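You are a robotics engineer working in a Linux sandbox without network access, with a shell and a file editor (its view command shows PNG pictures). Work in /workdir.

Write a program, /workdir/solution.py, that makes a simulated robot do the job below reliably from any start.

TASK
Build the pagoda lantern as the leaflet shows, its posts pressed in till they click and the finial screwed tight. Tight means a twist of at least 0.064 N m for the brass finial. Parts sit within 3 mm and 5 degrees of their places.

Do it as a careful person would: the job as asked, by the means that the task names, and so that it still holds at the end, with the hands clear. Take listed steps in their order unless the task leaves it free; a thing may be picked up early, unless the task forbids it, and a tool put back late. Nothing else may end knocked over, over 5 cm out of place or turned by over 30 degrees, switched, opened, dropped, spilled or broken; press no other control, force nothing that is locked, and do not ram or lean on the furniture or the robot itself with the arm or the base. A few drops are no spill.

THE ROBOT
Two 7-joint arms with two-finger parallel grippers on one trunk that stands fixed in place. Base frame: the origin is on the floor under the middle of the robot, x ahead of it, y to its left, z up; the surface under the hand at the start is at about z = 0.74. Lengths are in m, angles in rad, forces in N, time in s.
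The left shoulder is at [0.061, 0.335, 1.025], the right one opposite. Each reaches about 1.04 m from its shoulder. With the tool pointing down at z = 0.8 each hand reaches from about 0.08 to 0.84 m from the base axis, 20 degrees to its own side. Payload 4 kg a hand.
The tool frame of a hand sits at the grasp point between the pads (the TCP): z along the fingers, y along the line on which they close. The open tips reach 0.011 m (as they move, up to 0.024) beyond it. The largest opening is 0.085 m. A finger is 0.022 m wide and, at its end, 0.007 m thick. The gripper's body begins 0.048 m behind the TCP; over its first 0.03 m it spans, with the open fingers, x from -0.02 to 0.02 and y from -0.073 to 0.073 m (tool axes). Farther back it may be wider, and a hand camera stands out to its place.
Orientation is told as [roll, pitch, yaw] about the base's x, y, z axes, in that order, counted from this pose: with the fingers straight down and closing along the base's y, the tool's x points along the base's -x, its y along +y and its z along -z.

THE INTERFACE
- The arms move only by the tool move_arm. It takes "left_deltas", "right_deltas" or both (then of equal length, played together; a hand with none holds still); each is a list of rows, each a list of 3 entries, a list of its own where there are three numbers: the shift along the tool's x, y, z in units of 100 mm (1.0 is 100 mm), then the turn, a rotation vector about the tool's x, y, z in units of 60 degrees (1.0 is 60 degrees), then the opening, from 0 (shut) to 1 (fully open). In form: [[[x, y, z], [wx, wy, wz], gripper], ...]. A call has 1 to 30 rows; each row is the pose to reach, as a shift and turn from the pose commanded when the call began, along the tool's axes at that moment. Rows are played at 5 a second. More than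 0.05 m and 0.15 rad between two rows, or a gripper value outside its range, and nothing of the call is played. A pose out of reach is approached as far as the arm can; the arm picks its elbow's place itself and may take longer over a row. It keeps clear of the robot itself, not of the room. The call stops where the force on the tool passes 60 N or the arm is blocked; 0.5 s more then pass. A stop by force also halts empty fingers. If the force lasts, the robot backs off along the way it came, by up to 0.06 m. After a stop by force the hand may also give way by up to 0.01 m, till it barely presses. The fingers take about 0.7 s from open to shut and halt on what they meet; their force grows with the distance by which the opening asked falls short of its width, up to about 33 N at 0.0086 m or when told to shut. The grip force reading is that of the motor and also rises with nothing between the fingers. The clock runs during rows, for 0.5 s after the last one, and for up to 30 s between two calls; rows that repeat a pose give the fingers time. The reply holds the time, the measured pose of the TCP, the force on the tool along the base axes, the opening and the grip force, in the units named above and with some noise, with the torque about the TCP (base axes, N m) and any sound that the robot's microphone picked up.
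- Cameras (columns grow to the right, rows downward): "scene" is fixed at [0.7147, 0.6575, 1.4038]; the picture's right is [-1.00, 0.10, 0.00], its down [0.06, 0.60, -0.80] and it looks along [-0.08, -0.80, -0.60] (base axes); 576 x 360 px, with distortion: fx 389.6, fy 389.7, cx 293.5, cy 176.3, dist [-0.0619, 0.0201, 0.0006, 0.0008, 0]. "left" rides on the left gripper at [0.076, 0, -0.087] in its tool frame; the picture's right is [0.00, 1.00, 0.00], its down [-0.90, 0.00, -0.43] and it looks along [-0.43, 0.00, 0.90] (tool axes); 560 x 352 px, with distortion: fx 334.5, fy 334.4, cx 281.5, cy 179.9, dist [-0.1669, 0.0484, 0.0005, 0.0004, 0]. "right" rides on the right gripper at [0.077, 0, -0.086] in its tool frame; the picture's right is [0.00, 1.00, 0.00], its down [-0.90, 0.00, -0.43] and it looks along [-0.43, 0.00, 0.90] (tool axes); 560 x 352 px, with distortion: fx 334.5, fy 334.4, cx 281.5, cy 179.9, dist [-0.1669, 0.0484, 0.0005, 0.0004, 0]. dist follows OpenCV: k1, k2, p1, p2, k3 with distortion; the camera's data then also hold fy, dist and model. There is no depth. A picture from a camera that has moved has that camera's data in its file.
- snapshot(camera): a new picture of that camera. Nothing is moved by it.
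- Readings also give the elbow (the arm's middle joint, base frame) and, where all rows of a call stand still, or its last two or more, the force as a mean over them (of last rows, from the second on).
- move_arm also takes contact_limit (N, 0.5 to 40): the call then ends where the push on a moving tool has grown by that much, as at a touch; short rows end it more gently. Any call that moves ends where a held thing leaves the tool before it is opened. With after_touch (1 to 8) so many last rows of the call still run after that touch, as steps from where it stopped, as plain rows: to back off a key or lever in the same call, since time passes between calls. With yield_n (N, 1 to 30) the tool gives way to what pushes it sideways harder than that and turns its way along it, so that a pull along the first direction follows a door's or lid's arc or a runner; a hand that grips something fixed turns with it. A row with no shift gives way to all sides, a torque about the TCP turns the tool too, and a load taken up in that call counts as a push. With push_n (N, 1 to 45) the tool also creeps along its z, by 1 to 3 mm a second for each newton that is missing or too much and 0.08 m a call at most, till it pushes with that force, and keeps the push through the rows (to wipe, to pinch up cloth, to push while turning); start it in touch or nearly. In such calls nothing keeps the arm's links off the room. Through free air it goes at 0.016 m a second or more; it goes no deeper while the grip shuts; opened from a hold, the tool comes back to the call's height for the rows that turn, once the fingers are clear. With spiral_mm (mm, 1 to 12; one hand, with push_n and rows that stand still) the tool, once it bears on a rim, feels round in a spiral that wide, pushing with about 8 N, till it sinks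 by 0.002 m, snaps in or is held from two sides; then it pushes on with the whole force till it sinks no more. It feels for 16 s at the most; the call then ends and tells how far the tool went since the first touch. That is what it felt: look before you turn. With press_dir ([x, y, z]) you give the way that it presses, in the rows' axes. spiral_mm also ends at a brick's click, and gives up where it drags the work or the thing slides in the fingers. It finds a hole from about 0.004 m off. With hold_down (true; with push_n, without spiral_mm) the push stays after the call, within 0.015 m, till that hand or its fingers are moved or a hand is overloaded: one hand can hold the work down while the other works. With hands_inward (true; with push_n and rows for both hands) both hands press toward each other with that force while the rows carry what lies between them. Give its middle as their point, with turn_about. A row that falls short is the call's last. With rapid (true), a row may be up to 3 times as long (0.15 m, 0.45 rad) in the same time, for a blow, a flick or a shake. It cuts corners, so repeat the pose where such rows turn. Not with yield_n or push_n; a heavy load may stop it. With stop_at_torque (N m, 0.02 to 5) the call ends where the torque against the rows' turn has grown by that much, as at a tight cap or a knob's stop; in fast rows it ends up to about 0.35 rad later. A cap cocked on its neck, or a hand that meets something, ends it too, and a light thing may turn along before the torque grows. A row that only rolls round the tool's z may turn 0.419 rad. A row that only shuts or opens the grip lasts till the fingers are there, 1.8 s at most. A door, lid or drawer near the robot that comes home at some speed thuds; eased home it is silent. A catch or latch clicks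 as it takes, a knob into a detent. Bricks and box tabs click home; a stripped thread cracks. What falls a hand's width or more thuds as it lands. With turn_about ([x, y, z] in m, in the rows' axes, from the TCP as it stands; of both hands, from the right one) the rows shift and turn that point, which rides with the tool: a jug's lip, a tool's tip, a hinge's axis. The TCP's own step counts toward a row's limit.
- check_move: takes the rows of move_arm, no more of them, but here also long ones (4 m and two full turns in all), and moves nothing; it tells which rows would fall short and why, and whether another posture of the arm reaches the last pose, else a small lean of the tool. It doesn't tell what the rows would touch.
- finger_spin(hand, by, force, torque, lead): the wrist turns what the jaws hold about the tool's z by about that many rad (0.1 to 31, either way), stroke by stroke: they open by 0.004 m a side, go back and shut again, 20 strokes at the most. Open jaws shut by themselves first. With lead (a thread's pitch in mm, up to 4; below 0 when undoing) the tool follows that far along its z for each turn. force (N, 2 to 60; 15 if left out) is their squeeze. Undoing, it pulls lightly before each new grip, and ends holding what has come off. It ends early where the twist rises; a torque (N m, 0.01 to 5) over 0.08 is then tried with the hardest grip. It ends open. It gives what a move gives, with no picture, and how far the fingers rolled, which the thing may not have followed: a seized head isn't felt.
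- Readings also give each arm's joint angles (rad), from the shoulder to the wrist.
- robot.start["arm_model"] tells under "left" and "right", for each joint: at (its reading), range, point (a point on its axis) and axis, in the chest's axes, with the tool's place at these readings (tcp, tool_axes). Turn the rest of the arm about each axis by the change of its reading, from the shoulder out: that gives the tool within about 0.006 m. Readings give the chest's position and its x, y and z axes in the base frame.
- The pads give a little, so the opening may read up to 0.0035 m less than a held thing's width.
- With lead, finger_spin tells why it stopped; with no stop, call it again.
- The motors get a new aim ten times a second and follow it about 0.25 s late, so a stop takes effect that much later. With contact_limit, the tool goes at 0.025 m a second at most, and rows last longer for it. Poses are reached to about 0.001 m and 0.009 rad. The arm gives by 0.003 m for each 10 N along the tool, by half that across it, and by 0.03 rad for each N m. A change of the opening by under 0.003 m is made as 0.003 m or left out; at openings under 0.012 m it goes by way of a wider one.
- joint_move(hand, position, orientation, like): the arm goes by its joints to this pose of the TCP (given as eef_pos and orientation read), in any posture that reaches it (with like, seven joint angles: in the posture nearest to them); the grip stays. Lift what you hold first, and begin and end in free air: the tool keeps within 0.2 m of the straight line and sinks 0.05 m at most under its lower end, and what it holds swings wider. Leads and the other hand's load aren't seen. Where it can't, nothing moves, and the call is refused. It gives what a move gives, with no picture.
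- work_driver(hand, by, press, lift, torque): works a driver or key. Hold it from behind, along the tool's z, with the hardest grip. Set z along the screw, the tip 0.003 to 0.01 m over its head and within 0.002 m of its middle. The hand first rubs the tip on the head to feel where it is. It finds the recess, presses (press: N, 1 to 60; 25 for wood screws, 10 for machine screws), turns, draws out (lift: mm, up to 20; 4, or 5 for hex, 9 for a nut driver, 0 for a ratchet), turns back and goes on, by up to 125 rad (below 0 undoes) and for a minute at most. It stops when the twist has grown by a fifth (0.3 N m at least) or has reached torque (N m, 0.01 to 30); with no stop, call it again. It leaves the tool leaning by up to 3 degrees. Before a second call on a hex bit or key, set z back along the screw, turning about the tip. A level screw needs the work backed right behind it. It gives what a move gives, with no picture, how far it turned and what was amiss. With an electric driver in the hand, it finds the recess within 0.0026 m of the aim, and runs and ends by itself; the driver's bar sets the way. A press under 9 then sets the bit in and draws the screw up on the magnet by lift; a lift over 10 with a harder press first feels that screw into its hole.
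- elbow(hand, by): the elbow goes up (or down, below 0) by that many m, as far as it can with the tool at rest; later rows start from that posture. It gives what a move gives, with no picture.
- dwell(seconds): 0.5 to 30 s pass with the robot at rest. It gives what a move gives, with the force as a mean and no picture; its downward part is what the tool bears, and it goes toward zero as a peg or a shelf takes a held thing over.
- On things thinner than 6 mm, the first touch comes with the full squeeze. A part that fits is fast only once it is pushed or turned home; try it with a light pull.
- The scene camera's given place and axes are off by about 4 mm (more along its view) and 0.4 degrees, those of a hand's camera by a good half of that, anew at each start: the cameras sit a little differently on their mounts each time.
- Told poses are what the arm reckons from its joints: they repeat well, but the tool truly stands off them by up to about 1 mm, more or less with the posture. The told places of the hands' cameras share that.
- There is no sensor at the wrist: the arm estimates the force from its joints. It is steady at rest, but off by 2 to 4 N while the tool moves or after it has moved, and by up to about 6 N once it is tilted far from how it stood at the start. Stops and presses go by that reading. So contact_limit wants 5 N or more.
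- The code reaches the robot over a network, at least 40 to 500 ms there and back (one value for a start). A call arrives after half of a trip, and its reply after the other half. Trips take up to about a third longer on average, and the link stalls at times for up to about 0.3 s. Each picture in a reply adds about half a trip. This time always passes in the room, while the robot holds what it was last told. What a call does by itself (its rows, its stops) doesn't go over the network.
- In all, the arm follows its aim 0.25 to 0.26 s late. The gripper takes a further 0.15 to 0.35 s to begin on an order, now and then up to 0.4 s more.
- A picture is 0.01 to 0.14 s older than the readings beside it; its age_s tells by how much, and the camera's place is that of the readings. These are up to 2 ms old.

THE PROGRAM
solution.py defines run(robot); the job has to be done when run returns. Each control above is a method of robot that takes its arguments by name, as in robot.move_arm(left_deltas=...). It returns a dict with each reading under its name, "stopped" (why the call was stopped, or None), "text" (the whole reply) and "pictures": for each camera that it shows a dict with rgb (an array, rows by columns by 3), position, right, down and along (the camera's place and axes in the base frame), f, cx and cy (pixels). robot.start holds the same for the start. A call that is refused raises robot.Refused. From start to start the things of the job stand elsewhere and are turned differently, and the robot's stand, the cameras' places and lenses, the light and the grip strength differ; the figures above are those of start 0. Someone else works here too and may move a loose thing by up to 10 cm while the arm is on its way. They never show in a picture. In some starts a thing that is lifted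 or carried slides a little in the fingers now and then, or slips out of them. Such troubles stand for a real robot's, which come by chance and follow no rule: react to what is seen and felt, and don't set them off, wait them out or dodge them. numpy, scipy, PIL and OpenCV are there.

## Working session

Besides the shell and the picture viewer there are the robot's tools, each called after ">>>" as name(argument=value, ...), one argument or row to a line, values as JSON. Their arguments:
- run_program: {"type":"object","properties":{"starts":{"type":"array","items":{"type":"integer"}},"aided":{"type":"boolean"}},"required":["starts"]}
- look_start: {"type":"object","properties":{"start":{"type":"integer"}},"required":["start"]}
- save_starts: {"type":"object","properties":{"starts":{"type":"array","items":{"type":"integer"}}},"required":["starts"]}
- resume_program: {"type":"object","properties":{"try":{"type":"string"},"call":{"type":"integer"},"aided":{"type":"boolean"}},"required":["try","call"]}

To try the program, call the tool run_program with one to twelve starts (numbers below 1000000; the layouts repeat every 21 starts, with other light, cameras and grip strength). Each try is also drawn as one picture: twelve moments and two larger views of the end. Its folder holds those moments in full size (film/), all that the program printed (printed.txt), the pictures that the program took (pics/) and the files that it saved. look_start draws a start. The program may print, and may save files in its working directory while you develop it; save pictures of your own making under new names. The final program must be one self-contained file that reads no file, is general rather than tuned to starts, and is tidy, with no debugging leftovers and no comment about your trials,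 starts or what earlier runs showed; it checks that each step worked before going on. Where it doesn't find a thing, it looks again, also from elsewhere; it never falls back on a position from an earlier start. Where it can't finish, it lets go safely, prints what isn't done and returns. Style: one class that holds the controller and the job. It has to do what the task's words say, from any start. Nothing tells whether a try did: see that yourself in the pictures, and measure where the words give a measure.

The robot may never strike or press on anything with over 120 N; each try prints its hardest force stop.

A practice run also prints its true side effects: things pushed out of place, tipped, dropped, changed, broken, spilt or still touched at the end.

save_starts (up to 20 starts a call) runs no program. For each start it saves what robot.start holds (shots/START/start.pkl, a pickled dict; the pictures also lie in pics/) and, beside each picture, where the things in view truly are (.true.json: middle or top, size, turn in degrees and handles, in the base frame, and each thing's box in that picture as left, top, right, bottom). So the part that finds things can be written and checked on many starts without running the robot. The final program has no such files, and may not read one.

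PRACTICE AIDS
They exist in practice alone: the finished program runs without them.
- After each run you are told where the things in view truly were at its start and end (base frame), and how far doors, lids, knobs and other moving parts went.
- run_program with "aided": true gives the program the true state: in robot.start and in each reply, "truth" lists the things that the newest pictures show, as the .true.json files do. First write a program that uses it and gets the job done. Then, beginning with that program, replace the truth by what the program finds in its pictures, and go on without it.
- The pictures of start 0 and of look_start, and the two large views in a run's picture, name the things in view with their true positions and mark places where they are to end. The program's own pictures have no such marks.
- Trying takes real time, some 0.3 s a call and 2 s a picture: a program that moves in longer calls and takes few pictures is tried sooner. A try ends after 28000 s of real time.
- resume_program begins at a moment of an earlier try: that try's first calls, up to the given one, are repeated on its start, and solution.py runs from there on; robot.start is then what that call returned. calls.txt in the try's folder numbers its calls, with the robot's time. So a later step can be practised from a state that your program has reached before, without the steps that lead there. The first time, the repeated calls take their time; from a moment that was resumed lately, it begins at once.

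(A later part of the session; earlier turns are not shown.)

```bash
cd /workdir; cat src/e_job.py
```

```text
    # ---------------------------------------------------------------- handling the parts

    def take(self, plan):
        """Looks at a thing from just above and grips it there; tells whether the plan still suited it."""
        hand, thing, rule = plan.hand, plan.thing, plan.rule
        expected = thing.pose @ plan.grip
        self.travel(hand, raised(expected, 0.045), rule.gap)
        self.confirm(thing, self.look(hand))
        target = thing.pose @ plan.grip
        if distance(target, expected) > 0.008 or abs(target[:3, :3] - expected[:3, :3]).max() > 0.15:
            return False
        self.move(hand, raised(target, self.aim[hand][2, 3] - target[2, 3]))
        if all(self.feel(hand, target, 7.0, 0.005) and self.aim[hand][2, 3] > target[2, 3] + 0.002 for _ in range(2)):
            raise Setback(f"something is in the way of the {thing.kind}")
        error = np.linalg.inv(target) @ self.measured(hand)
        if abs(self.jaws(hand, 0.0) - rule.width) > min(0.005, 0.65 * rule.width):
            self.jaws(hand, rule.gap)
            raise Setback(f"the fingers missed the {thing.kind}")
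        self.held = Record(hand=hand, thing=thing, origin=thing.pose, holder=thing.holder, rule=rule,
                           grip=plan.grip @ pose(error[0, 3], 0.0, error[2, 3], lean=error[2, 0]))
        thing.holder, thing.home = None, False
        self.gauge(self.look(hand))
        return True

    def gauge(self, view, may_have_slid=False):
        """Measures in a picture how the held thing sits in the hand; its height changes only for a clear slide."""
        thing, before = self.held.thing, self.held.thing.pose
        if not (may_have_slid and self.locate(thing, [view], SLIDING) and before[2, 3] - thing.pose[2, 3] > 0.0022):
            thing.pose = before
            self.locate(thing, [view], FLAT_ON_PADS if thing.kind == "pane" else IN_PLACE, 0.003)
        self.held.grip = np.linalg.inv(thing.pose) @ view.tool

    def let_go(self, where):
        """Opens the jaws round a thing that has come to rest at a pose, and lifts the hand off it."""
        hand, thing, rule, self.held = self.held.hand, self.held.thing, self.held.rule, None
        thing.pose, thing.last_held = where, where[:2, 3]
        self.jaws(hand, rule.gap)
        self.move(hand, raised(self.aim[hand], 0.045), 0.015)

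    def line_up(self, goal):
        """Holds the thing's foot steady at a pose in free air."""
        hand, grip = self.held.hand, self.held.grip
        self.move(hand, goal @ grip)
        for _ in range(3):
            error = goal[:3, 3] - (self.measured(hand) @ np.linalg.inv(grip))[:3, 3]
            if np.hypot(*error[:2]) < 0.0004:
                break
            self.play(hand, [pose(*(0.8 * error)) @ self.aim[hand]] * 2)

    def descend(self, goal):
        """Lowers the held thing straight down till it bears, and tells how far that is above a goal."""
        hand = self.held.hand
        self.feel(hand, raised(self.aim[hand], -self.shortfall(goal) - 0.006))
        return self.shortfall(goal)

    def shortfall(self, goal):
        return self.measured(self.held.hand)[2, 3] - (goal @ self.held.grip)[2, 3]

    def lower(self, goal, entry=0.0, snag=np.inf, push=6):
        """Lowers the held thing into a goal, feeling round at its mouth if need be; tells how far it stays above."""
        self.line_up(raised(goal, entry + self.held.rule.slide + 0.004))
        if self.descend(goal) > snag:
            self.push(self.held.hand, push, 5)
        if self.shortfall(goal) > snag:
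            self.push(self.held.hand, push, 3, spiral_mm=5)
        for _ in range(2):
            if 0.015 < self.shortfall(goal) < entry - 0.015:
                self.descend(goal)
        return self.shortfall(goal)

    def set_down(self, goal):
        """Carries the held thing to a pose on the table or in its block, and leaves it there."""
        self.travel(self.held.hand, goal @ self.held.grip)
        if self.held.thing.kind in ("post", "pane") and upright(goal):
            self.lower(goal, 0.02, 0.009)
        else:
            self.lower(goal)
        self.let_go(goal)

    def put_aside(self, thing, others):
        """Puts a thing down where it is easiest to get on from there among others; tells whether there is a way."""
        stopovers, later = self.stopovers(thing, others)
        plan = self.plan([thing], stopovers, self.things, later)
        if plan and self.take(plan):
            self.set_down(stopovers[plan.goal])
        return plan is not None

    def make_room(self, thing):
        """Puts aside a loose part, or the roof, that keeps the hands from a thing; tells whether it could."""
        room = Record(kind="fingers", pose=pose(*middle(thing)[:2], TABLE))
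        for part in self.things:
            others = [other for other in self.things if other is not part]
            free = part.kind == "roof" or (part.kind in PARTS and part.holder is None)
            near = 0 < np.hypot(*(middle(part) - middle(thing))[:2]) < 0.17
            if free and near and self.plan([thing], thing.pose[None], others):
                return self.put_aside(part, others + [room])
        return False

    def fetch(self, kind):
        """Takes a part in a grip that suits a free seat, by way of the table if need be, and tells that seat."""
        for _ in range(8):
            parts = self.loose(kind, self.things)
            strays = [part for part in parts if part.holder is None]
            plan = self.next_plan(strays or parts, self.things)
            if strays and (plan is None or (plan.cost > STOPOVER + 1 and kind == "votive")):
                if self.put_aside(strays[0], [other for other in self.things if other is not strays[0]]):
                    continue
                if plan is None and kind != "finial" and self.make_room(strays[0]):
                    continue
            if plan is None and all(np.linalg.norm(middle(stray) - middle(self.plinth)) > 0.12 for stray in strays):
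                plan = self.next_plan(parts, self.things)
            if plan is None:
                break
            if kind == "roof":
                self.confirm(self.plinth, self.view_of(plan.hand, self.plinth))
            if self.take(plan):
                return plan.seat
        raise Setback(f"the hands can't bring the {kind} to its place")

    def look_over(self, seat):
        self.travel(self.held.hand, self.plinth.pose @ seat @ self.held.grip)
        return self.look(self.held.hand)

    def aim_at(self, seat):
        """Carries the held part above a seat, looks at both, and tells where that seat truly is.

        A pane that isn't seen as it was gripped may hang from the very fingertips, and is gripped anew first.
        """
        kind = self.held.thing.kind
        view = self.look_over(seat)
        if kind == "pane" and not self.locate(self.held.thing, [view], FLAT_ON_PADS, 0.003, 0.6):
            view = self.regrip_pane(seat)
        if kind in ("votive", "roof", "finial"):
            self.gauge(view, may_have_slid=True)
        if kind == "finial":
            roof = next(thing for thing in self.things if thing.kind == "roof")
            self.confirm(roof, view)
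            return pose(*(roof.pose[:2, 3] - self.plinth.pose[:2, 3])) @ self.plinth.pose @ seat
        if kind != "roof":
            self.confirm(self.plinth, view)
        return self.plinth.pose @ seat

    def sound_post(self, goal):
        """Touches the plinth beside a socket with the held post, to learn how far it has slid in the fingers."""
        beside = pose(*0.25 * (self.plinth.pose[:2, 3] - goal[:2, 3]), PARTS["post"].entry) @ goal
        self.move(self.held.hand, raised(self.aim[self.held.hand], 0.025), 0.01)
        self.held.grip = pose(z=self.lower(beside)) @ self.held.grip

    def gauge_swing(self, view):
        """Measures in a picture how far the held post has swung about the line on which the fingers close."""
        post, pads = self.held.thing, view.tool @ pose(z=fingertip(GRIPS["post"].width) - PAD)
        swung = pads @ pose(lean=np.arange(-12, 13) / 60) @ np.linalg.inv(pads) @ post.pose
        self.best_fit(post, swung, [view], IN_PLACE, 0.002)
        self.held.grip = np.linalg.inv(post.pose) @ view.tool

    def gauge_hang(self, view):
        """Tells from a picture how far aside the foot of the held pane is, should it hang from the very fingertips."""
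        pane, height = self.held.thing, BOXES["pane"][0][3]
        hinge = pane.pose @ pose(z=self.held.rule.height - PAD + 0.0025)
        hung = hinge @ pose(side=np.arange(-18, 19) / 30) @ pose(z=-height)
        self.best_fit(pane, hung, [view], FLAT_ON_PADS, 0.002)
        return (np.linalg.inv(hinge) @ pane.pose)[1, 3]

    def regrip_pane(self, seat):
        """Stands the held pane on the table, comes over its foot, and takes it square and at its full depth again.

        It is then carried back above its seat and measured there in a picture, which is returned.
        """
        held, hand = self.held, self.held.hand
        others = [thing for thing in self.things if thing is not held.thing]
        places = pose(*self.spots(others, 4).T[:, :, None], TABLE, np.arange(16) * np.pi / 8).reshape(-1, 4, 4)
        place = places[self.handling(GRIPS["pane"], places, held.grip[None], others)[HANDS.index(hand)].argmin()]
        rule, held.rule = held.rule, copy(held.rule)
        held.rule.slide += GRIPS["pane"].slide
        self.travel(hand, place @ held.grip)
        shift = self.gauge_hang(self.look(hand)) * place[:2, 1]
        self.move(hand, pose(*-shift) @ self.aim[hand])
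        self.descend(place)
        self.push(hand, 6, 10, shift)
        self.push(hand, 6, 3)
        held.origin, held.holder = place, None
        for step in (0.008, np.inf):
            self.jaws(hand, 0.013)
            self.trim(hand, 1.0)
            self.move(hand, raised(place @ held.grip, max(self.shortfall(place) - step, 0)), 0.005)
            self.jaws(hand, 0.0)
        held.grip, held.rule = np.linalg.inv(place) @ self.measured(hand), rule
        view = self.look_over(seat)
        self.locate(held.thing, [view], 3 * FLAT_ON_PADS)
        held.grip = np.linalg.inv(held.thing.pose) @ view.tool
        return view

    def insert(self, kind):
        """Fetches a part and puts it into a seat; it is let go only once it is felt to be in."""
        seat, rule = self.fetch(kind), PARTS[kind]
        part = self.held.thing
        for _ in range(4):
            goal = self.aim_at(seat)
            self.clicked = False
            short = self.lower(goal, rule.entry, rule.snag, rule.push)
            if -0.004 < short < rule.short or self.clicked:
                part.holder, part.home = self.plinth, kind == "post" and self.clicked
                part.short = THREAD_LENGTH if kind == "finial" else short
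                self.let_go(goal)
                return
            if kind == "post":
                self.sound_post(self.plinth.pose @ seat)
                self.travel(self.held.hand, raised(self.held.origin, 0.02) @ self.held.grip)
                self.gauge_swing(self.look(self.held.hand))
            elif kind == "pane":
                self.regrip_pane(seat)
        raise Setback(f"the {kind} doesn't go into its place")

    def press(self, part, forces):
        """Presses on a part's top with shut fingers, harder until it clicks; tells how far it stood too high."""
        top = placed(part.pose, np.array([[0, 0, BOXES[part.kind][0][3]]]))[0]
        yaws = np.arange(-6, 7) / 4
        if part.kind == "pane":
            yaws = yaw_of(part.pose) + np.array([-0.7, 0.0, 0.7, np.pi - 0.7, np.pi, np.pi + 0.7])
        yaw, lean = (a.ravel() for a in np.meshgrid(yaws, [0.0, 0.15, 0.25, 0.35, 0.45]))
        tip = pose(np.where(lean > 0, PAD - 0.001, 0.0), 0.0, -fingertip(0.0))
        hand, target = self.easiest(tool(*top, yaw, lean) @ tip, [other for other in self.things if other is not part])
        self.travel(hand, raised(target, 0.02 if part.kind == "post" else 0.05), 0.0)
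        self.clicked = False
        self.feel(hand, raised(target, -0.008), 6.0, 0.003)
        height = self.measured(hand)[2, 3] - target[2, 3]
        for force in forces:
            if height > -0.004 and not self.clicked:
                self.push(hand, force, 6)
        give = GIVE * abs(self.reading[hand + "_contact_force"][2])
        self.move(hand, raised(target, max(height, 0) + give + 0.02), 0.01)
        self.trim(hand, 1.0)
        if height < -0.004:
            part.holder = None
            raise Setback(f"the {part.kind} is not in its place")
        return height

    # ---------------------------------------------------------------- the steps of the job

    def bring_plinth_into_reach(self):
        """Slides the empty plinth a little by its ring if one of its sides is out of reach."""
        if self.rehearse(self.plinth.pose)[0] < 4.5:
            return
        for place in self.plinth_places()[:25]:
            if self.plan([self.plinth], place[None], self.things) and self.rehearse(place)[0] < 4:
                break
        else:
            return
        for _ in range(3):
            plan = self.plan([self.plinth], place[None], self.things)
            if plan and self.take(plan):
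                self.move(plan.hand, raised(self.aim[plan.hand], 0.002))
                self.move(plan.hand, raised(place @ self.held.grip, 0.002), 0.005)
                self.feel(plan.hand, raised(place @ self.held.grip, -0.001))
                self.let_go(place)
                self.confirm(self.plinth, self.look(plan.hand))
                if self.rehearse(self.plinth.pose)[0] < 6:
                    return

    def stand_finial(self):
        """Stands the finial up where the finished lantern won't be in the way of the hand."""
        finial = self.loose("finial", self.things)[0]
        for _ in range(6):
            later = [thing for thing in self.rehearse(self.plinth.pose)[1] if thing.kind != "finial"]
            ready = upright(finial.pose) and self.plan([finial], self.plinth.pose @ seats("finial")[0], later)
            if ready or not (self.put_aside(finial, later) or self.make_room(finial)):
                return

    def finish_post(self, post):
        """Presses a post in till it clicks."""
        self.press(post, (15, 25, 35, 45))
        if not self.clicked:
            raise Setback("a post doesn't click")

    def finish_pane(self, pane):
        """Checks a pane, and pushes it down its grooves if it was let go above its seat."""
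        self.finish_resting(pane)
        if pane.short > 0.002 and not any(self.press(pane, (8,)) < 0.002 for _ in range(3)):
            raise Setback("a pane doesn't go down its grooves")

    def finish_finial(self, finial):
        """Runs the finial down in strokes about its own axis, for which the tool may lean, and tightens it."""
        rule, stroke = GRIPS["finial"], 1.05
        hand = self.nearest_hand(finial)
        facing = self.bearing(hand, finial.pose)

        def grip(yaw, lean):
            point = finial.pose[:3, 3] + rule.height * UP
            return tool(*point, facing + yaw, lean) @ pose(z=PAD - fingertip(rule.width))

        def least_lean(yaws, rise):
            for lean in np.arange(13) / 20:
                if np.isfinite(self.strain(hand, raised(grip(yaws, lean), rise))).all():
                    return lean
            raise Setback("the finial is out of reach")

        def turn(yaw, lean, **options):
            now = tool_numbers(self.aim[hand], facing)[3:5] - (facing, 0)
            count = int(np.hypot(yaw - now[0], lean - now[1]) / 0.13) + 1
            first, *others = grip(*np.linspace(now, (yaw, lean), count + 1)[1:].T)
            return self.play(hand, [*self.line(hand, self.aim[hand], first), *others], **options)

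        lean = max(least_lean(np.array([-stroke, stroke]), 0.01), least_lean(0.0, 0.05))
        self.travel(hand, raised(grip(0.0, lean), 0.045), rule.gap)
        self.confirm(finial, self.look(hand))
        self.move(hand, raised(grip(0.0, lean), 0.04))
        self.feel(hand, grip(0.0, lean), 7.0)
        for _ in range(50):
            turn(stroke, lean)
            self.trim(hand, 0.5)
            if self.jaws(hand, 0.021) < 0.0235:
                finial.holder = None
                raise Setback("the finial is off its stud")
            stopped = turn(-stroke, lean, stop_at_torque=0.15)
            advance = (stroke + facing - tool_numbers(self.aim[hand], facing)[3]) * THREAD_PITCH / (2 * np.pi)
            finial.pose = raised(finial.pose, -np.clip(finial.short, 0, advance))
            finial.short -= advance
            self.jaws(hand, rule.gap)
            if finial.short < THREAD_PITCH * (0.5 if stopped else -0.1):
                turn(0.0, least_lean(0.0, 0.0))
                if self.tighten(hand) and self.tighten(hand):
                    break
        else:
            raise Setback("the finial doesn't come tight")
        turn(0.0, lean)
        self.move(hand, raised(grip(0.0, lean), 0.045))
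        if not self.locate(finial, [self.look(hand)]):
            raise Setback("the tightened finial is not seen in its place")

    def tighten(self, hand):
        """Twists the finial on, and tells whether it stood firm against more than the twist wanted."""
        stopped = self.call("finger_spin", hand=hand, by=0.7, lead=THREAD_PITCH * 1e3, torque=TIGHT)
        self.aim[hand] = self.measured(hand)
        return stopped and "torque asked for" in self.reading["stopped"]

    def finish_resting(self, part):
        """Checks from nearby that a part is seen in its place."""
        hand = min(HANDS, key=lambda hand: distance(self.aim[hand], part.pose))
        near = np.hypot(*(self.aim[hand] - part.pose)[:2, 3]) < 0.04
        self.confirm(part, self.look(hand) if near else self.view_of(self.nearest_hand(part), part))

    def assemble(self):
        """Goes on with the leaflet's steps from wherever the lantern has got to."""
        if len(self.group(self.plinth)) == 1:
            self.bring_plinth_into_reach()
        if self.loose("finial", self.things):
            self.stand_finial()
        finishes = {"post": self.finish_post, "pane": self.finish_pane, "finial": self.finish_finial}
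        for kind in PARTS:
            while not all(thing.home for thing in self.things if thing.kind == kind):
                part = next((part for part in self.group(self.plinth) if part.kind == kind and not part.home), None)
                if part is None:
                    self.insert(kind)
                else:
                    finishes.get(kind, self.finish_resting)(part)
                    part.home = True

    def free_hands(self):
        """Puts back what is held or, failing that, sets it down where it is."""
        held = self.held
        if held:
            try:
                self.set_down(held.origin)
                held.thing.holder = held.holder
            finally:
                if self.held:
                    self.descend(held.origin)
                    self.let_go(self.measured(held.hand) @ np.linalg.inv(held.grip))

    def undone(self):
        return [thing.kind for thing in self.things if thing.kind in PARTS and not thing.home]

    def build(self):
        """Does the job, looking the table over anew after each setback, and leaves the hands empty and clear."""
        setbacks = []
        while self.undone() and setbacks.count(len(self.undone())) < PATIENCE:
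            try:
                if self.bare is None:
                    for hand in HANDS:
                        self.swing(hand, self.rest_pose(hand))
                self.free_hands()
                self.survey(len(setbacks))
                self.assemble()
            except (Setback, self.robot.Refused) as trouble:
                print("Setback:", trouble)
                setbacks.append(len(self.undone()))
        for step in (self.free_hands, lambda: self.rest("left"), lambda: self.rest("right")):
            try:
                step()
            except (Setback, self.robot.Refused) as trouble:
                print("Setback:", trouble)
        print("Not done: " + ", ".join(self.undone()) if self.undone() else "Done: the lantern is built.")


def run(robot):
    LanternBuilder(robot).build()
```

```bash
cd /workdir; cat src/a_head.py src/b_arm.py
```

```text
"""Builds the pagoda lantern: four posts, the votive, four panes, the roof and the finial.

Poses are 4 x 4 matrices in the base frame. A thing's own frame lies in the middle of its
foot, with z up its axis. Lengths are in m, angles in rad, forces in N.
"""
import re
from copy import copy, deepcopy
from functools import partial
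from types import SimpleNamespace as Record

import cv2
import numpy as np
from scipy.ndimage import (binary_dilation, binary_opening, distance_transform_edt, gaussian_filter1d, label,
                           maximum_filter)
from scipy.spatial import ConvexHull
from scipy.spatial.transform import Rotation

HANDS = ("left", "right")
UP = np.array([0.0, 0.0, 1.0])
TABLE = 0.74

# The arm and the gripper.
UPPER_ARM, FOREARM, WRIST, REACH = 0.4208, 0.3143, 0.3095, 0.731
FULL_OPENING, PAD = 0.085, 0.011
GIVE = 0.0008  # how far the arm's aim lies beyond the tool for each N of a push
FLIP = np.diag([1.0, -1.0, -1.0, 1.0])

# The map of the table: its corner, the size of a cell, the number of cells, and every other cell's place.
MAP_CORNER, CELL, MAP_SIZE = np.array([0.3, -0.7]), 0.002, (400, 700)
MAP_POINTS = np.dstack([MAP_CORNER + CELL * np.dstack(np.indices(MAP_SIZE)), np.zeros(MAP_SIZE)])[::2, ::2]

# The room that each thing takes, and that the fingers need round a part, as boxes (half length and width, bottom, top).
BOXES = {
    "plinth": [(0.072, 0.072, 0.0, 0.024), (0.026, 0.026, 0.024, 0.033)],
    "post": [(0.008, 0.008, 0.0, 0.117)],
    "votive": [(0.02, 0.02, 0.0, 0.06)],
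    "pane": [(0.0455, 0.0015, 0.0, 0.094)],
    "roof": [(0.081, 0.081, 0.0, 0.03), (0.048, 0.048, 0.03, 0.046), (0.028, 0.028, 0.046, 0.06),
             (0.016, 0.016, 0.06, 0.08), (0.003, 0.003, 0.08, 0.089)],
    "finial": [(0.0135, 0.0135, 0.0, 0.04)],
    "post block": [(0.055, 0.055, 0.0, 0.022)],
    "pane block": [(0.055, 0.095, 0.0, 0.026)],
    "fingers": [(0.05, 0.05, 0.0, 0.03)],
}

# How each part is held: its width and the jaws' gap around it, the height of the grip on it, the fingertips'
# least height over its foot, the number of ways round, how far the fingertips reach past the grip, the greatest
# lean, the lift that frees it, the room for it to slide down in the fingers, and the price of holding it so.
hold = partial(Record, depth=PAD, lean=1.05, lift=0.06, slide=0.01, price=0.0, by_ends=False)
GRIPS = {
    "plinth": hold(width=0.05, gap=0.07, height=0.03, floor=0.0255, ways=12, lean=0.31),
    "post": hold(width=0.016, gap=0.032, height=0.099, floor=0.004, ways=4),
    "votive": hold(width=0.04, gap=0.054, height=0.05, floor=0.003, ways=24),
    "pane": hold(width=0.003, gap=0.018, height=0.077, floor=0.003, ways=2, lean=0.85, lift=0.132),
    "roof": hold(width=0.032, gap=0.052, height=0.07, floor=0.0605, ways=4, lean=0.75),
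    "finial": hold(width=0.027, gap=0.044, height=0.022, floor=0.0025, ways=36, depth=0.016),
}

# A pane is held deeper, and so more safely, where there is room. A lying part whose sides leave no room is held
# by its ends, with the jaws turned off its axis by one of the skews.
OTHER_GRIPS = {
    "pane": hold(width=0.003, gap=0.018, height=0.06, floor=0.003, ways=2, lean=0.85, lift=0.149, slide=0.027,
                 price=-3.0),
    "votive": hold(width=0.06, gap=0.074, height=0.03, floor=0.003, ways=60, price=100.0, by_ends=True, skews=[0.0]),
    "finial": hold(width=0.04, gap=0.054, height=0.02, floor=0.0025, ways=60, price=100.0, by_ends=True,
                   skews=[-0.3, 0.0, 0.3]),
}

# The parts in the leaflet's order: how far above its seat each enters, from what height up it counts as snagged,
# the push with which it then feels for the way in, and how far short of its seat it may be let go.
PARTS = {
    "post": Record(entry=0.011, snag=0.004, push=12, short=0.004),
    "votive": Record(entry=0.009, snag=0.004, push=8, short=0.004),
    "pane": Record(entry=0.105, snag=0.09, push=6, short=0.05),
    "roof": Record(entry=0.01, snag=0.007, push=8, short=0.007),
    "finial": Record(entry=0.003, snag=0.002, push=8, short=0.006),
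}
STUD_HEIGHT, THREAD_LENGTH, THREAD_PITCH = 0.086, 0.006, 0.001
TIGHT = 0.13  # N m: twice the twist that is asked for
SPARE_REACH = 0.007  # reach that a rehearsal leaves unused
SCATTER = 0.17  # how far from the hand a part that slips out may come to rest
STOPOVER = 3.0  # the cost of putting a part down on its way
PATIENCE = 7  # the number of setbacks over one part after which the job is given up

# How freely a fit may shift and turn a thing on the table, in a holder, in the hand or fallen, and a camera.
ON_TABLE = np.array([0.003, 0.003, 0.0, 0.0, 0.0, 0.1])
IN_PLACE = np.array([0.001, 0.001, 0.0, 0.0, 0.0, 0.02])
FLAT_ON_PADS = np.array([0.001, 0.001, 0.0, 0.0, 0.0, 0.0])
SLIDING = np.array([0.001, 0.001, 0.005, 0.0, 0.0, 0.02])
ANYHOW = np.array([0.005, 0.005, 0.005, 0.05, 0.05, 0.05])
ON_MOUNT = np.array([0.002, 0.002, 0.003, 0.004, 0.004, 0.004])


class Setback(Exception):
    """Something went otherwise than planned, so the table has to be looked over anew."""


def pose(x=0.0, y=0.0, z=0.0, yaw=0.0, lean=0.0, side=0.0):
    """The pose, or an array of poses, at a point and turned by yaw, then lean, then side."""
    x, y, z, yaw, lean, side = np.broadcast_arrays(x, y, z, yaw, lean, side)
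    turns = Rotation.from_euler("ZYX", np.stack([yaw, -lean, side], -1).reshape(-1, 3))
    result = np.tile(np.eye(4), x.shape + (1, 1))
    result[..., :3, :3] = turns.as_matrix().reshape(x.shape + (3, 3))
    result[..., :3, 3] = np.stack([x, y, z], -1)
    return result


def tool(*numbers, **named):
    """A pose of the tool: fingers down, the camera on the side of yaw, the fingers leaning there."""
    return pose(*numbers, **named) @ FLIP


def tool_numbers(tools, near=0.0):
    """The inverse of tool(), with the yaw that lies nearest to the given one."""
    yaw = near + wrap(np.arctan2(tools[..., 1, 0], tools[..., 0, 0]) - near)
    lean = np.arcsin(np.clip(tools[..., 2, 0], -1, 1))
    side = np.arctan2(-tools[..., 2, 1], -tools[..., 2, 2])
    return np.concatenate([tools[..., :3, 3], np.stack([yaw, lean, side], -1)], -1)


def wrap(angle):
    return (angle + np.pi) % (2 * np.pi) - np.pi


def unit(vectors):
    return vectors / (np.linalg.norm(vectors, axis=-1, keepdims=True) + 1e-12)


def raised(poses, by):
    return pose(z=by) @ poses


def placed(poses, points):
    """Points given in the frame of a pose, or of each pose, in the base frame."""
    return points @ np.swapaxes(poses[..., :3, :3], -1, -2) + poses[..., None, :3, 3]


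def distance(first, second):
    return np.linalg.norm(first[..., :3, 3] - second[..., :3, 3], axis=-1)


def yaw_of(frame):
    return np.arctan2(frame[1, 0], frame[0, 0])


def upright(frame):
    return frame[2, 2] > 0.9


def look_up(table_map, points):
    """The values of a map of the table under points."""
    cells = np.clip(np.round((points[..., :2] - MAP_CORNER) / CELL).astype(int), 0, np.array(MAP_SIZE) - 1)
    return table_map[cells[..., 0], cells[..., 1]]


def box_points(box, count=2):
    """A grid of points that fills a box, with so many along each edge."""
    length, width, bottom, top = box
    steps = np.linspace(-1, 1, count)
    return np.array([(length * a, width * b, (bottom + top + (top - bottom) * c) / 2)
                     for a in steps for b in steps for c in steps])


def middle(thing):
    return placed(thing.pose, box_points(BOXES[thing.kind][0])).mean(0)


def fingertip(opening):
    """How far the fingertips reach beyond the TCP."""
    return np.sqrt(0.0575 ** 2 - (opening / 2 - 0.0057) ** 2) - 0.033


def hand_points(opening):
    """Points on the fingers, and on the rest of the hand, in the tool frame."""
    half, tip = opening / 2, fingertip(opening)
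    outline = [(0, 0, 11), (7, 0, 11), (0, 8, 11), (8, 8, 11), (0, 16, 11), (10, 16, 11),
               (0, 26, 11), (12, 26, 11), (0, 37, 11), (8, 40, 19), (15, 42, 19), (24, 44, 13),
               (32, 51, 13), (36, 60, 10), (6, 52, 19), (18, 54, 19)]
    fingers = [(a * width / 1e3, b * (half + out / 1e3), tip - back / 1e3)
               for out, back, width in outline for a in (-1, 0, 1) for b in (-1, 1)]
    body = [(x, y, -0.048) for x in (-0.02, 0, 0.02) for y in np.linspace(-1, 1, 9) * (half + 0.04)]
    body += [(x, y, z) for x in (-0.02, 0.02) for y in np.linspace(-0.066, 0.066, 9) for z in (-0.062, -0.08)]
    body += [(x, y, -0.087 + 0.47 * (x - 0.076)) for x in np.linspace(0.04, 0.1, 5) for y in (-0.021, 0, 0.021)]
    body += [(x, y, z) for x, z in ((0.108, -0.1), (-0.045, -0.1), (-0.068, -0.1), (-0.068, -0.12),
                                    (-0.068, -0.14)) for y in (-0.024, -0.008, 0.008, 0.024)]
    body += [(0.09, y, z) for y in np.linspace(-0.045, 0.045, 5) for z in (-0.15, -0.19)]
    body += [(0.046 * np.cos(a), 0.046 * np.sin(a), z) for a in np.arange(10) * np.pi / 5
             for z in np.linspace(-0.095, -0.35, 11)]
    return np.array(fingers), np.array(body)


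def stances(kind):
    """The ways in which a thing can stand or lie on the table."""
    lying = {"post": (0.0079, np.pi / 2, 0.06), "votive": (0.02, np.pi / 2, 0.03), "finial": (0.0135, 1.47, 0.022)}
    if kind not in lying:
        return [pose(z=TABLE)]
    height, tilt, centre = lying[kind]
    return [pose(z=TABLE), pose(z=TABLE + height, lean=tilt) @ pose(z=-centre)]


def kit():
    """The things of the job, as yet unplaced, with the posts and the panes in their blocks.

    Each has its holder, whether it is home in the lantern, how far short of home it was left, and where
    it was last held.
    """
    def thing(kind, x=0.0, y=0.0, z=0.0, holder=None):
        return Record(kind=kind, pose=pose(x, y, TABLE + z), holder=holder, home=False, short=0.0, last_held=None)

    posts, panes = thing("post block"), thing("pane block")
    return [thing("plinth"), thing("roof"), posts, panes, thing("votive"), thing("finial"),
            *(thing("post", x, y, 0.01, posts) for x in (-0.03, 0.03) for y in (-0.03, 0.03)),
            *(thing("pane", 0.0, y, 0.006, panes) for y in (-0.075, -0.025, 0.025, 0.075))]


def seats(kind):
    """Where parts of a kind belong, in the plinth's frame: a list of places, each in every way round."""
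    quarters = np.arange(4) * np.pi / 2
    if kind == "post":
        return [pose(yaw=turn) @ pose(0.05, 0.05, 0.013, quarters) for turn in quarters]
    if kind == "pane":
        return [pose(yaw=turn) @ pose(0.0, 0.05, 0.024, quarters[::2]) for turn in quarters]
    if kind == "roof":
        return [pose(z=0.119, yaw=quarters)]
    height = 0.024 if kind == "votive" else 0.119 + STUD_HEIGHT
    return [pose(z=height, yaw=np.arange(12) * np.pi / 6)]


class LanternBuilder:
    """The controller of both arms, and the job."""

    def __init__(self, robot):
        self.robot = robot
        self.reading = robot.start
        chest, axes = np.array(robot.start["chest position"]), np.array(robot.start["chest axes"])
        self.shoulder = {hand: chest + robot.start["arm_model"][hand]["point"][1] @ axes for hand in HANDS}
        self.aim = {hand: self.measured(hand) for hand in HANDS}
        self.opening = {hand: FULL_OPENING for hand in HANDS}
        self.rig, self.mount, self.balance = {}, {}, {}
        self.reach = REACH
        self.held = None
        self.clicked = False
        self.things = kit()
        self.plinth = self.things[0]
        self.clutter = np.full(MAP_SIZE, TABLE + 0.13, np.float32)
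        self.bare = None

    # ---------------------------------------------------------------- moving the arms

    def call(self, control, **arguments):
        """Uses a control of the robot, keeps its readings and tells whether it was stopped."""
        self.reading = {**self.reading, **getattr(self.robot, control)(**arguments)}
        self.clicked |= bool(re.search("heard:.*(snap|click)", self.reading["text"]))
        return bool(self.reading["stopped"])

    def measured(self, hand):
        roll, pitch, yaw = self.reading[hand + "_orientation"]
        return pose(*self.reading[hand + "_eef_pos"], yaw, -pitch, roll) @ tool(yaw=np.pi)

    def bearing(self, hand, frame):
        x, y = frame[:2, 3] - self.shoulder[hand][:2]
        return np.arctan2(y, x)

    def nearest_hand(self, thing):
        return min(HANDS, key=lambda hand: np.linalg.norm(thing.pose[:3, 3] - self.shoulder[hand]))

    def line(self, hand, start, end, step=0.04, turn_step=0.135):
        """Poses from start to end, turning the way round that keeps the wrist off its stop."""
        first, last = (tool_numbers(frame, self.bearing(hand, frame)) for frame in (start, end))
        change = last - first
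        turn = np.hypot(change[3], np.linalg.norm(change[4:])) + 0.5 * min(abs(change[3]), abs(change[5]))
        count = int(max(np.linalg.norm(change[:3]) / step, turn / turn_step)) + 1
        return tool(*(first + change * np.linspace(0, 1, count + 1)[1:, None]).T)

    def play(self, hand, poses, **options):
        """Moves through the poses and tells whether it was stopped on the way."""
        for first in range(0, len(poses), 20):
            part = np.array(poses[first:first + 20])
            rows = [[(10 * step[:3, 3]).tolist(),
                     (Rotation.from_matrix(step[:3, :3]).as_rotvec() * 3 / np.pi).tolist(),
                     self.opening[hand] / FULL_OPENING] for step in np.linalg.inv(self.aim[hand]) @ part]
            stopped = self.call("move_arm", **{hand + "_deltas": rows}, **options)
            stopped = stopped or "out of reach" in self.reading["text"]
            self.aim[hand] = self.measured(hand) if stopped or "push_n" in options else part[-1]
            self.check_hold()
            if stopped:
                return True
        return False

    def check_hold(self):
        """Makes sure that a held thing is still there; one that isn't is first looked for where it came from."""
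        held = self.held
        if held and self.reading[held.hand + "_opening"] < 0.35 * held.rule.width:
            held.thing.last_held = self.measured(held.hand)[:2, 3]
            held.thing.pose, held.thing.holder, self.held = held.origin, held.holder, None
            raise Setback(f"the {held.thing.kind} slipped out of the fingers")

    def trim(self, hand, share):
        """In free air, takes a share of the tool's error for a slip in the reckoning of its aim."""
        aim = tool_numbers(self.aim[hand])
        self.aim[hand] = tool(*(aim + share * (tool_numbers(self.measured(hand), aim[3]) - aim)))

    def fly(self, hand, poses):
        """Moves through poses that lie in free air."""
        if self.play(hand, poses):
            raise Setback(f"the {hand} hand was stopped on its way")
        self.trim(hand, 0.6)

    def move(self, hand, target, step=0.025):
        self.fly(hand, self.line(hand, self.aim[hand], target, step))

    def feel(self, hand, target, limit=6.0, step=0.004):
        """Moves straight until it touches something, and tells whether it did."""
        return self.play(hand, self.line(hand, self.aim[hand], target, step), contact_limit=limit)

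    def push(self, hand, force, rows, shift=(0.0, 0.0), **options):
        """Pushes straight down with a force for the time of so many rows, and shifts sideways meanwhile."""
        down = (-self.aim[hand][2, :3]).tolist()
        poses = pose(*np.outer(shift, np.linspace(0, 1, rows + 1)[1:])) @ self.aim[hand]
        self.play(hand, poses, push_n=force, press_dir=down, **options)

    def jaws(self, hand, opening):
        """Sets the jaws, waits for them and tells the width between them."""
        if opening != self.opening[hand]:
            self.opening[hand] = opening
            self.play(hand, [self.aim[hand]] * 3)
        return self.reading[hand + "_opening"]

    def swing(self, hand, target):
        """Goes by the joints into a posture with the elbow up and the wrist in mid range."""
        angles = Rotation.from_matrix((target @ tool(yaw=np.pi))[:3, :3]).as_euler("xyz")
        self.call("joint_move", hand=hand, position=target[:3, 3].tolist(), orientation=angles.tolist(),
                  like=[0.0, 0.5, -0.2, 1.5, 0.1, 1.0, 0.0])
        self.aim[hand] = self.measured(hand)

    def rest_pose(self, hand):
        return tool(0.5, 1.35 * self.shoulder[hand][1], 1.03, 0.0, 0.2)

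    def rest(self, hand):
        if distance(self.aim[hand], self.rest_pose(hand)) > 0.05:
            self.fly(hand, self.route(hand, self.aim[hand], self.rest_pose(hand), self.things))

    def twisted(self, hand):
        """Whether the elbow has drifted far out or the wrist has turned over."""
        angles = self.reading[hand + "_joint angles"]
        return abs(angles[2]) > 1.45 or abs(angles[4]) > 1.9 or angles[5] < -0.05

    def unwind(self, hand):
        """Rises well clear of the table and swings back into a good posture."""
        high = raised(self.rest_pose(hand), 0.1)
        self.play(hand, self.line(hand, self.aim[hand], raised(self.aim[hand], high[2, 3] - self.aim[hand][2, 3])))
        self.swing(hand, high)

    def travel(self, hand, target, opening=None):
        """Goes over everything on the table to the target, or as near above it as is clear, and sets the jaws."""
        self.rest(HANDS[hand == "left"])
        others = [thing for thing in self.things if not (self.held and thing is self.held.thing)]
        for _ in range(2):
            if self.twisted(hand):
                self.unwind(hand)
            self.fly(hand, self.route(hand, self.aim[hand], target, others, self.held, opening))
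            if not self.twisted(hand):
                break
        if opening is not None:
            self.jaws(hand, opening)
```

```bash
cd /workdir; cat src/c_plan.py
```

```text
    # ---------------------------------------------------------------- planning

    def strain(self, hand, tools, least_bend=0.2):
        """How awkward each pose of the tool is for an arm; infinite where it is out of reach."""
        x, y, z, point = np.moveaxis(tools[..., :3, :], -1, 0)
        span = point - WRIST * z - self.shoulder[hand]
        reach, along = np.linalg.norm(span, axis=-1), unit(span)
        down = unit(along * along[..., 2:] - UP)
        cosine = np.clip((FOREARM ** 2 + reach ** 2 - UPPER_ARM ** 2) / (2 * FOREARM * reach), -1, 1)[..., None]
        forearm = cosine * along + np.sqrt(1 - cosine ** 2) * down
        bend = np.arccos(np.clip((forearm * z).sum(-1), -1, 1))
        roll = np.arctan2((forearm * y).sum(-1), (forearm * x).sum(-1))
        level = np.cross(along, down)
        twist = np.arctan2((z * level).sum(-1), (z * np.cross(level, forearm)).sum(-1))
        lean, side = np.arcsin(np.clip(x[..., 2], -1, 1)), np.arcsin(np.clip(y[..., 2], -1, 1))
        cost = ((np.maximum(reach - 0.68, 0) / 0.04) ** 2 + (np.maximum(reach - 0.722, 0) / 0.002) ** 2
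                + (roll / 2.2) ** 2 + (twist / 1.5) ** 2 + (np.maximum(0.8 - bend, 0) / 0.4) ** 2
                + ((lean - 0.2) / 0.5) ** 2 + (side / 0.1) ** 2)
        possible = ((reach < self.reach) & (reach > 0.32) & (bend > least_bend) & (bend < 1.92) & (abs(roll) < 2.6)
                    & (abs(twist) < 1.9) & (z[..., 2] < -0.45) & (lean > -0.66) & (abs(side) < 0.2))
        return np.where(possible, cost, np.inf)

    def heights(self, things):
        """The map of how high things stand on the table."""
        heights = self.clutter.copy()
        solids = [placed(thing.pose, box_points(box)) for thing in things for box in BOXES[thing.kind]]
        for corners in sorted(solids, key=lambda corners: corners[:, 2].max()):
            cells = np.round((corners[:, 1::-1] - MAP_CORNER[::-1]) / CELL * 16).astype(np.int32)
            cv2.fillConvexPoly(heights, cv2.convexHull(cells), float(corners[:, 2].max()), shift=4)
        return np.maximum(heights, self.clutter)

    @staticmethod
    def padded(heights, margin):
        """A map of heights that has grown by a margin to all sides."""
        size = 2 * int(margin / CELL) + 1
        return cv2.dilate(heights, np.ones((size, size), np.uint8)) + margin

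    @staticmethod
    def headroom(tools, points, heights):
        """How far the tool could sink from each pose before one of the points meets the map."""
        spots = placed(tools.astype(np.float32), points.astype(np.float32))
        return (spots[..., 2] - look_up(heights, spots)).min(-1)

    def crowding(self, tools, opening, things):
        """The cost of standing so near to the things; infinite where the hand would touch them."""
        fingers, body = hand_points(opening)
        heights = self.heights(things)
        cost = np.zeros(len(tools))
        for margin, price in ((0.0025, np.inf), (0.005, 2.0), (0.009, 1.0)):
            fine, wide = self.padded(heights, margin), self.padded(heights, margin + 0.004)
            fine[fine < TABLE + margin + 0.001] = TABLE + 0.002
            open_yet = np.flatnonzero(cost == 0)
            for part in np.array_split(open_yet, len(open_yet) // 2000 + 1):
                near = np.minimum(self.headroom(tools[part], fingers, fine), self.headroom(tools[part], body, wide))
                cost[part[near < 0]] = price
        return cost

    def arch(self, hand, start, end, points, heights):
        """Poses that lead from the start to above the end, no higher than the points need to clear the map."""
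        ground = np.concatenate([[start], self.line(hand, start, end, 0.008, 0.045)])
        needed = ground[:, 2, 3] - np.minimum(self.headroom(ground, points, heights), 0)
        ramps = 0.012 * abs(np.subtract.outer(*[np.arange(len(ground))] * 2))
        needed = (needed - ramps).max(1)
        needed = np.minimum(np.maximum.accumulate(needed), np.maximum.accumulate(needed[::-1])[::-1])
        top = raised(ground, needed - ground[:, 2, 3])
        final = raised(end, max(-self.headroom(end, points, heights), 0))
        return np.array([*self.line(hand, start, top[0], 0.02), *top[:-1:3], top[-1],
                         *self.line(hand, top[-1], final, 0.025)])

    def route(self, hand, start, end, things, held=None, opening=None):
        """Poses that lead over all things to above the end, by a detour where the arm needs one."""
        heights = self.padded(self.heights(things), 0.013)
        if held:
            boxes = [placed(np.linalg.inv(held.grip), box_points(box, 5)) for box in BOXES[held.thing.kind]]
            points, heights = np.vstack([*hand_points(held.rule.gap), *boxes]), heights + held.rule.slide
        else:
            points = np.vstack(hand_points(self.opening[hand]) + hand_points(opening or self.opening[hand]))
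        direct = self.arch(hand, start, end, points, heights)
        if np.isfinite(self.strain(hand, direct)).all():
            return direct
        for share, lean in ((0.5, 0.4), (0.0, 0.4), (1.0, 0.4)):
            between = start + share * (end - start)
            stop = tool(*between[:2, 3], max(start[2, 3], end[2, 3]), self.bearing(hand, between), lean)
            first = self.arch(hand, start, stop, points, heights)
            detour = np.concatenate([first, self.arch(hand, first[-1], end, points, heights)])
            if np.isfinite(self.strain(hand, detour)).all():
                return detour
        return direct

    @staticmethod
    def grips(kind, rule, stance):
        """Poses of the tool that would hold a thing that stands or lies like this, in the thing's frame.

        The plinth is held by the flats of its ring; a lying post may also be held crosswise anywhere down its length.
        """
        ways = (np.arange(rule.ways) + (0.5 if kind == "plinth" else 0.0)) * 2 * np.pi / rule.ways
        if rule.by_ends:
            ways, sides, shifts, skews = np.meshgrid(ways, [-np.pi / 2, np.pi / 2], [-0.006, 0.0, 0.006], rule.skews)
            frames = (tool(z=rule.height, yaw=ways, side=sides) @ pose(shifts, yaw=skews)).reshape(-1, 4, 4)
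        else:
            downs = np.arange(0.0, 0.09, 0.0135) if kind == "post" and not upright(stance) else [0.0]
            ways, leans, downs = np.meshgrid(ways, np.arange(-31, 32) / 10, downs)
            frames = tool(z=rule.height - downs, yaw=ways, lean=leans)[(downs == 0) | (abs(np.sin(leans)) > 0.8)]
        points, tip = stance @ frames, fingertip(rule.width)
        ahead, aside, along = points[:, 2, :3].T
        points = points[(ahead > -0.6) & (abs(aside) < 0.2) & (along < -np.cos(rule.lean))]
        tools = points @ pose(z=rule.depth - tip)
        lowest = placed(tools, box_points((PAD, rule.gap / 2 + 0.007, tip, tip)))[..., 2].min(-1)
        foot = stance[2, 3] if upright(stance) else np.maximum(points[:, 2, 3] - GRIPS[kind].width / 2, TABLE)
        tools[:, 2, 3] += np.maximum(foot + rule.floor - lowest, 0)
        return np.linalg.inv(stance) @ tools

    def handling(self, rule, poses, grips, things):
        """The cost of holding a thing among others and lifting it off, for each hand, pose of the thing and grip."""
        tools = poses[:, None] @ grips
        cost = np.array([self.strain(hand, tools) + self.strain(hand, raised(tools, rule.lift)) for hand in HANDS]) / 2
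        usable = np.isfinite(cost).any(0)
        cost[:, usable] += self.crowding(tools[usable], rule.gap, things)
        return cost

    def onward(self, kind, poses, goals, later, things):
        """The least cost of moving a thing from each of these poses to a goal, with the goal's later cost."""
        if not len(poses) or not len(goals):
            return np.full(len(poses), np.inf)
        rule = GRIPS[kind]
        grips = self.grips(kind, rule, poses[0])
        putting = (self.handling(rule, goals, grips, things) + later[:, None]).min(1)
        usable = np.isfinite(putting).any(0)
        cost = self.handling(rule, poses, grips[usable], things) + putting[:, None, usable]
        return cost.min((0, 2), initial=np.inf)

    def plan(self, choices, goals, things, later=None):
        """The easiest way to take one of the choices to one of the goals, or None."""
        holds = [(thing, table[thing.kind]) for table in (GRIPS, OTHER_GRIPS) for thing in choices
                 if thing.kind in table]
        options = []
        for thing, rule in holds:
            others = [other for other in things if other is not thing]
            grips = self.grips(thing.kind, rule, thing.pose)
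            taking = self.handling(rule, thing.pose[None], grips, others)
            usable = np.isfinite(taking).any((0, 1))
            grips = grips[usable]
            cost = taking[..., usable] + self.handling(rule, goals, grips, others) + rule.price
            if later is not None:
                cost += later[:, None]
            for index in np.argsort(cost, axis=None)[:min(60, np.isfinite(cost).sum())]:
                hand, goal, grip = np.unravel_index(index, cost.shape)
                options.append(Record(cost=cost[hand, goal, grip], hand=HANDS[hand], thing=thing, others=others,
                                      goal=goal, grip=grips[grip], rule=rule))
        for plan in sorted(options, key=lambda option: option.cost):
            take, put = plan.thing.pose @ plan.grip, goals[plan.goal] @ plan.grip
            if np.isfinite(self.strain(plan.hand, self.route(plan.hand, take, put, plan.others, plan))).all():
                return plan
        return None

    def easiest(self, tools, things=None):
        """The hand, and the pose among these, that suit best for work with shut fingers."""
        crowded = 0.0 if things is None else self.crowding(tools, 0.0, things)
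        costs = np.array([self.strain(hand, raised(tools, 0.02)) + crowded for hand in HANDS])
        if not np.isfinite(costs).any():
            raise Setback("a place is out of reach")
        hand, index = np.unravel_index(costs.argmin(), costs.shape)
        return HANDS[hand], tools[index]

    @staticmethod
    def loose(kind, things):
        """The things of a kind that are not on the plinth, which is the first of all things."""
        return [thing for thing in things if thing.kind == kind and thing.holder is not things[0]]

    def free_seats(self, kind, things):
        """The seats of a kind that are still empty, in the plinth's frame."""
        plinth = things[0]
        taken = [thing.pose for thing in things if thing.kind == kind and thing.holder is plinth]
        return [seat for seat in seats(kind) if all(distance(plinth.pose @ seat[0], other) > 0.02 for other in taken)]

    def next_plan(self, parts, things):
        """The way to fill the hardest free seat that one of these like parts can fill at one go, or None."""
        kind, plans = parts[0].kind, []
        choices = [part for part in parts if upright(part.pose) or kind == "post"]
        for seat in self.free_seats(kind, things):
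            plan = self.plan(choices, things[0].pose @ seat, things)
            if plan:
                plans.append(Record(**vars(plan), seat=seat[plan.goal]))
        return max(plans, key=lambda plan: plan.cost, default=None)

    def rehearse(self, place):
        """Plans the lantern with its plinth at a place: the hardest step's cost, and all things after it."""
        planner = copy(self)
        things, hardest, planner.reach = deepcopy(self.things), 0.0, REACH - SPARE_REACH
        things[0].pose = place
        for kind in ("post", "votive", "pane", "roof"):
            for thing in self.loose(kind, things):
                plan = Record(thing=thing, seat=seats(kind)[0][0], cost=0.0)
                if kind in ("post", "pane"):
                    plan = planner.next_plan(self.loose(kind, things), things)
                if plan is None:
                    return np.inf, things
                plan.thing.pose, plan.thing.holder, hardest = place @ plan.seat, things[0], max(hardest, plan.cost)
        return hardest, things

    def plinth_places(self):
        """Clear places near the plinth, those first from which its sides are easiest to reach."""
        plinth = self.plinth
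        shifts = [(0.0, 0.0)] + [(r * np.cos(a), r * np.sin(a)) for r in (0.015, 0.03, 0.044, 0.07, 0.1)
                                 for a in np.arange(12) * np.pi / 6]
        moves = np.array([(*shift, turn) for shift in shifts for turn in (0, -0.15, 0.15, -0.3, 0.3, -0.45, 0.45)])
        places = pose(moves[:, 0], moves[:, 1]) @ plinth.pose @ pose(yaw=moves[:, 2])
        size = np.hypot(moves[:, 0], moves[:, 1])
        cost = 15 * size + 10 * (size > 0.045) + abs(moves[:, 2])
        grips = tool(z=GRIPS["pane"].height + 0.13, lean=np.arange(7) / 10)
        cost += np.max([np.min([self.strain(hand, places[:, None, None] @ seat[:, None] @ grips).min((1, 2))
                                for hand in HANDS], 0) for seat in seats("pane")], 0)
        others = self.heights([thing for thing in self.things if thing is not plinth])
        outline = box_points(BOXES["plinth"][0], 15)
        for margin, price in ((0.02, 0.5), (0.006, np.inf)):
            cost[self.headroom(places, outline, self.padded(others, margin)) < -margin - 0.002] += price
        return places[np.argsort(cost)[:np.isfinite(cost).sum()]]

    def spots(self, things, count, wanted=0.08):
        """Points of the bare table with nearly the room wanted round them, and not far from the robot or the plinth."""
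        free = self.bare & (self.heights(things) <= TABLE)
        room = cv2.distanceTransform(np.pad(free, 1).astype(np.uint8), cv2.DIST_L2, 5)[1:-1, 1:-1] * CELL
        points = MAP_CORNER + CELL * np.dstack(np.indices(MAP_SIZE))
        stretch = np.min([np.linalg.norm(points - self.shoulder[hand][:2], axis=-1) for hand in HANDS], 0) - 0.68
        detour = np.linalg.norm(points - self.plinth.pose[:2, 3], axis=-1) - 0.4
        score = np.minimum(room, wanted) - 0.5 * np.maximum(stretch, 0) - 0.2 * np.maximum(detour, 0)
        score[room < 0.035] = -np.inf
        spots = []
        while len(spots) < count and np.isfinite(score).any():
            spots.append(points[np.unravel_index(score.argmax(), MAP_SIZE)])
            score[np.linalg.norm(points - spots[-1], axis=-1) < 0.03] = -np.inf
        if not spots:
            raise Setback("there is no room on the table")
        return np.array(spots)

    def stopovers(self, thing, others):
        """Poses on the table by way of which a thing can get to a free seat among others, and the cost from each.

        It may be put down standing, lying, or tilted just as it is now.
        """
        around = others + [other for other in self.things if other is not thing]
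        x, y = self.spots(around, 14, 0.12 if thing.kind == "roof" else 0.08).T[:, :, None]
        floor = self.padded(self.heights(around), 0.008)

        def level(stance, goals, later):
            poses = (pose(x, y, 0.0, np.arange(16) * np.pi / 8) @ stance).reshape(-1, 4, 4)
            alike = 16 if upright(stance) and GRIPS[thing.kind].ways > 4 else 1
            cost = np.repeat(self.onward(thing.kind, poses[::alike], goals, later, others), alike) + STOPOVER
            clear = self.headroom(poses, box_points(BOXES[thing.kind][0], 9), floor) > -0.018
            return poses[clear & np.isfinite(cost)], cost[clear & np.isfinite(cost)]

        poses = self.plinth.pose @ np.concatenate(self.free_seats(thing.kind, others))
        cost, tipped = np.zeros(len(poses)), [] if upright(thing.pose) else stances(thing.kind)[1:]
        if thing.kind not in ("post", "pane"):
            poses, cost = level(pose(z=TABLE), poses, cost)
        if tipped and abs(thing.pose[2, 2] - tipped[0][2, 2]) > 0.15:
            lowest = min(placed(thing.pose, piece.points)[:, 2].min() for piece in SHAPES[thing.kind])
            tipped.append(pose(*-middle(thing)[:2], TABLE - lowest) @ thing.pose)
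        for stance in tipped:
            poses, cost = (np.concatenate(both) for both in zip((poses, cost), level(stance, poses, cost)))
        return poses[cost > 0], cost[cost > 0]
```

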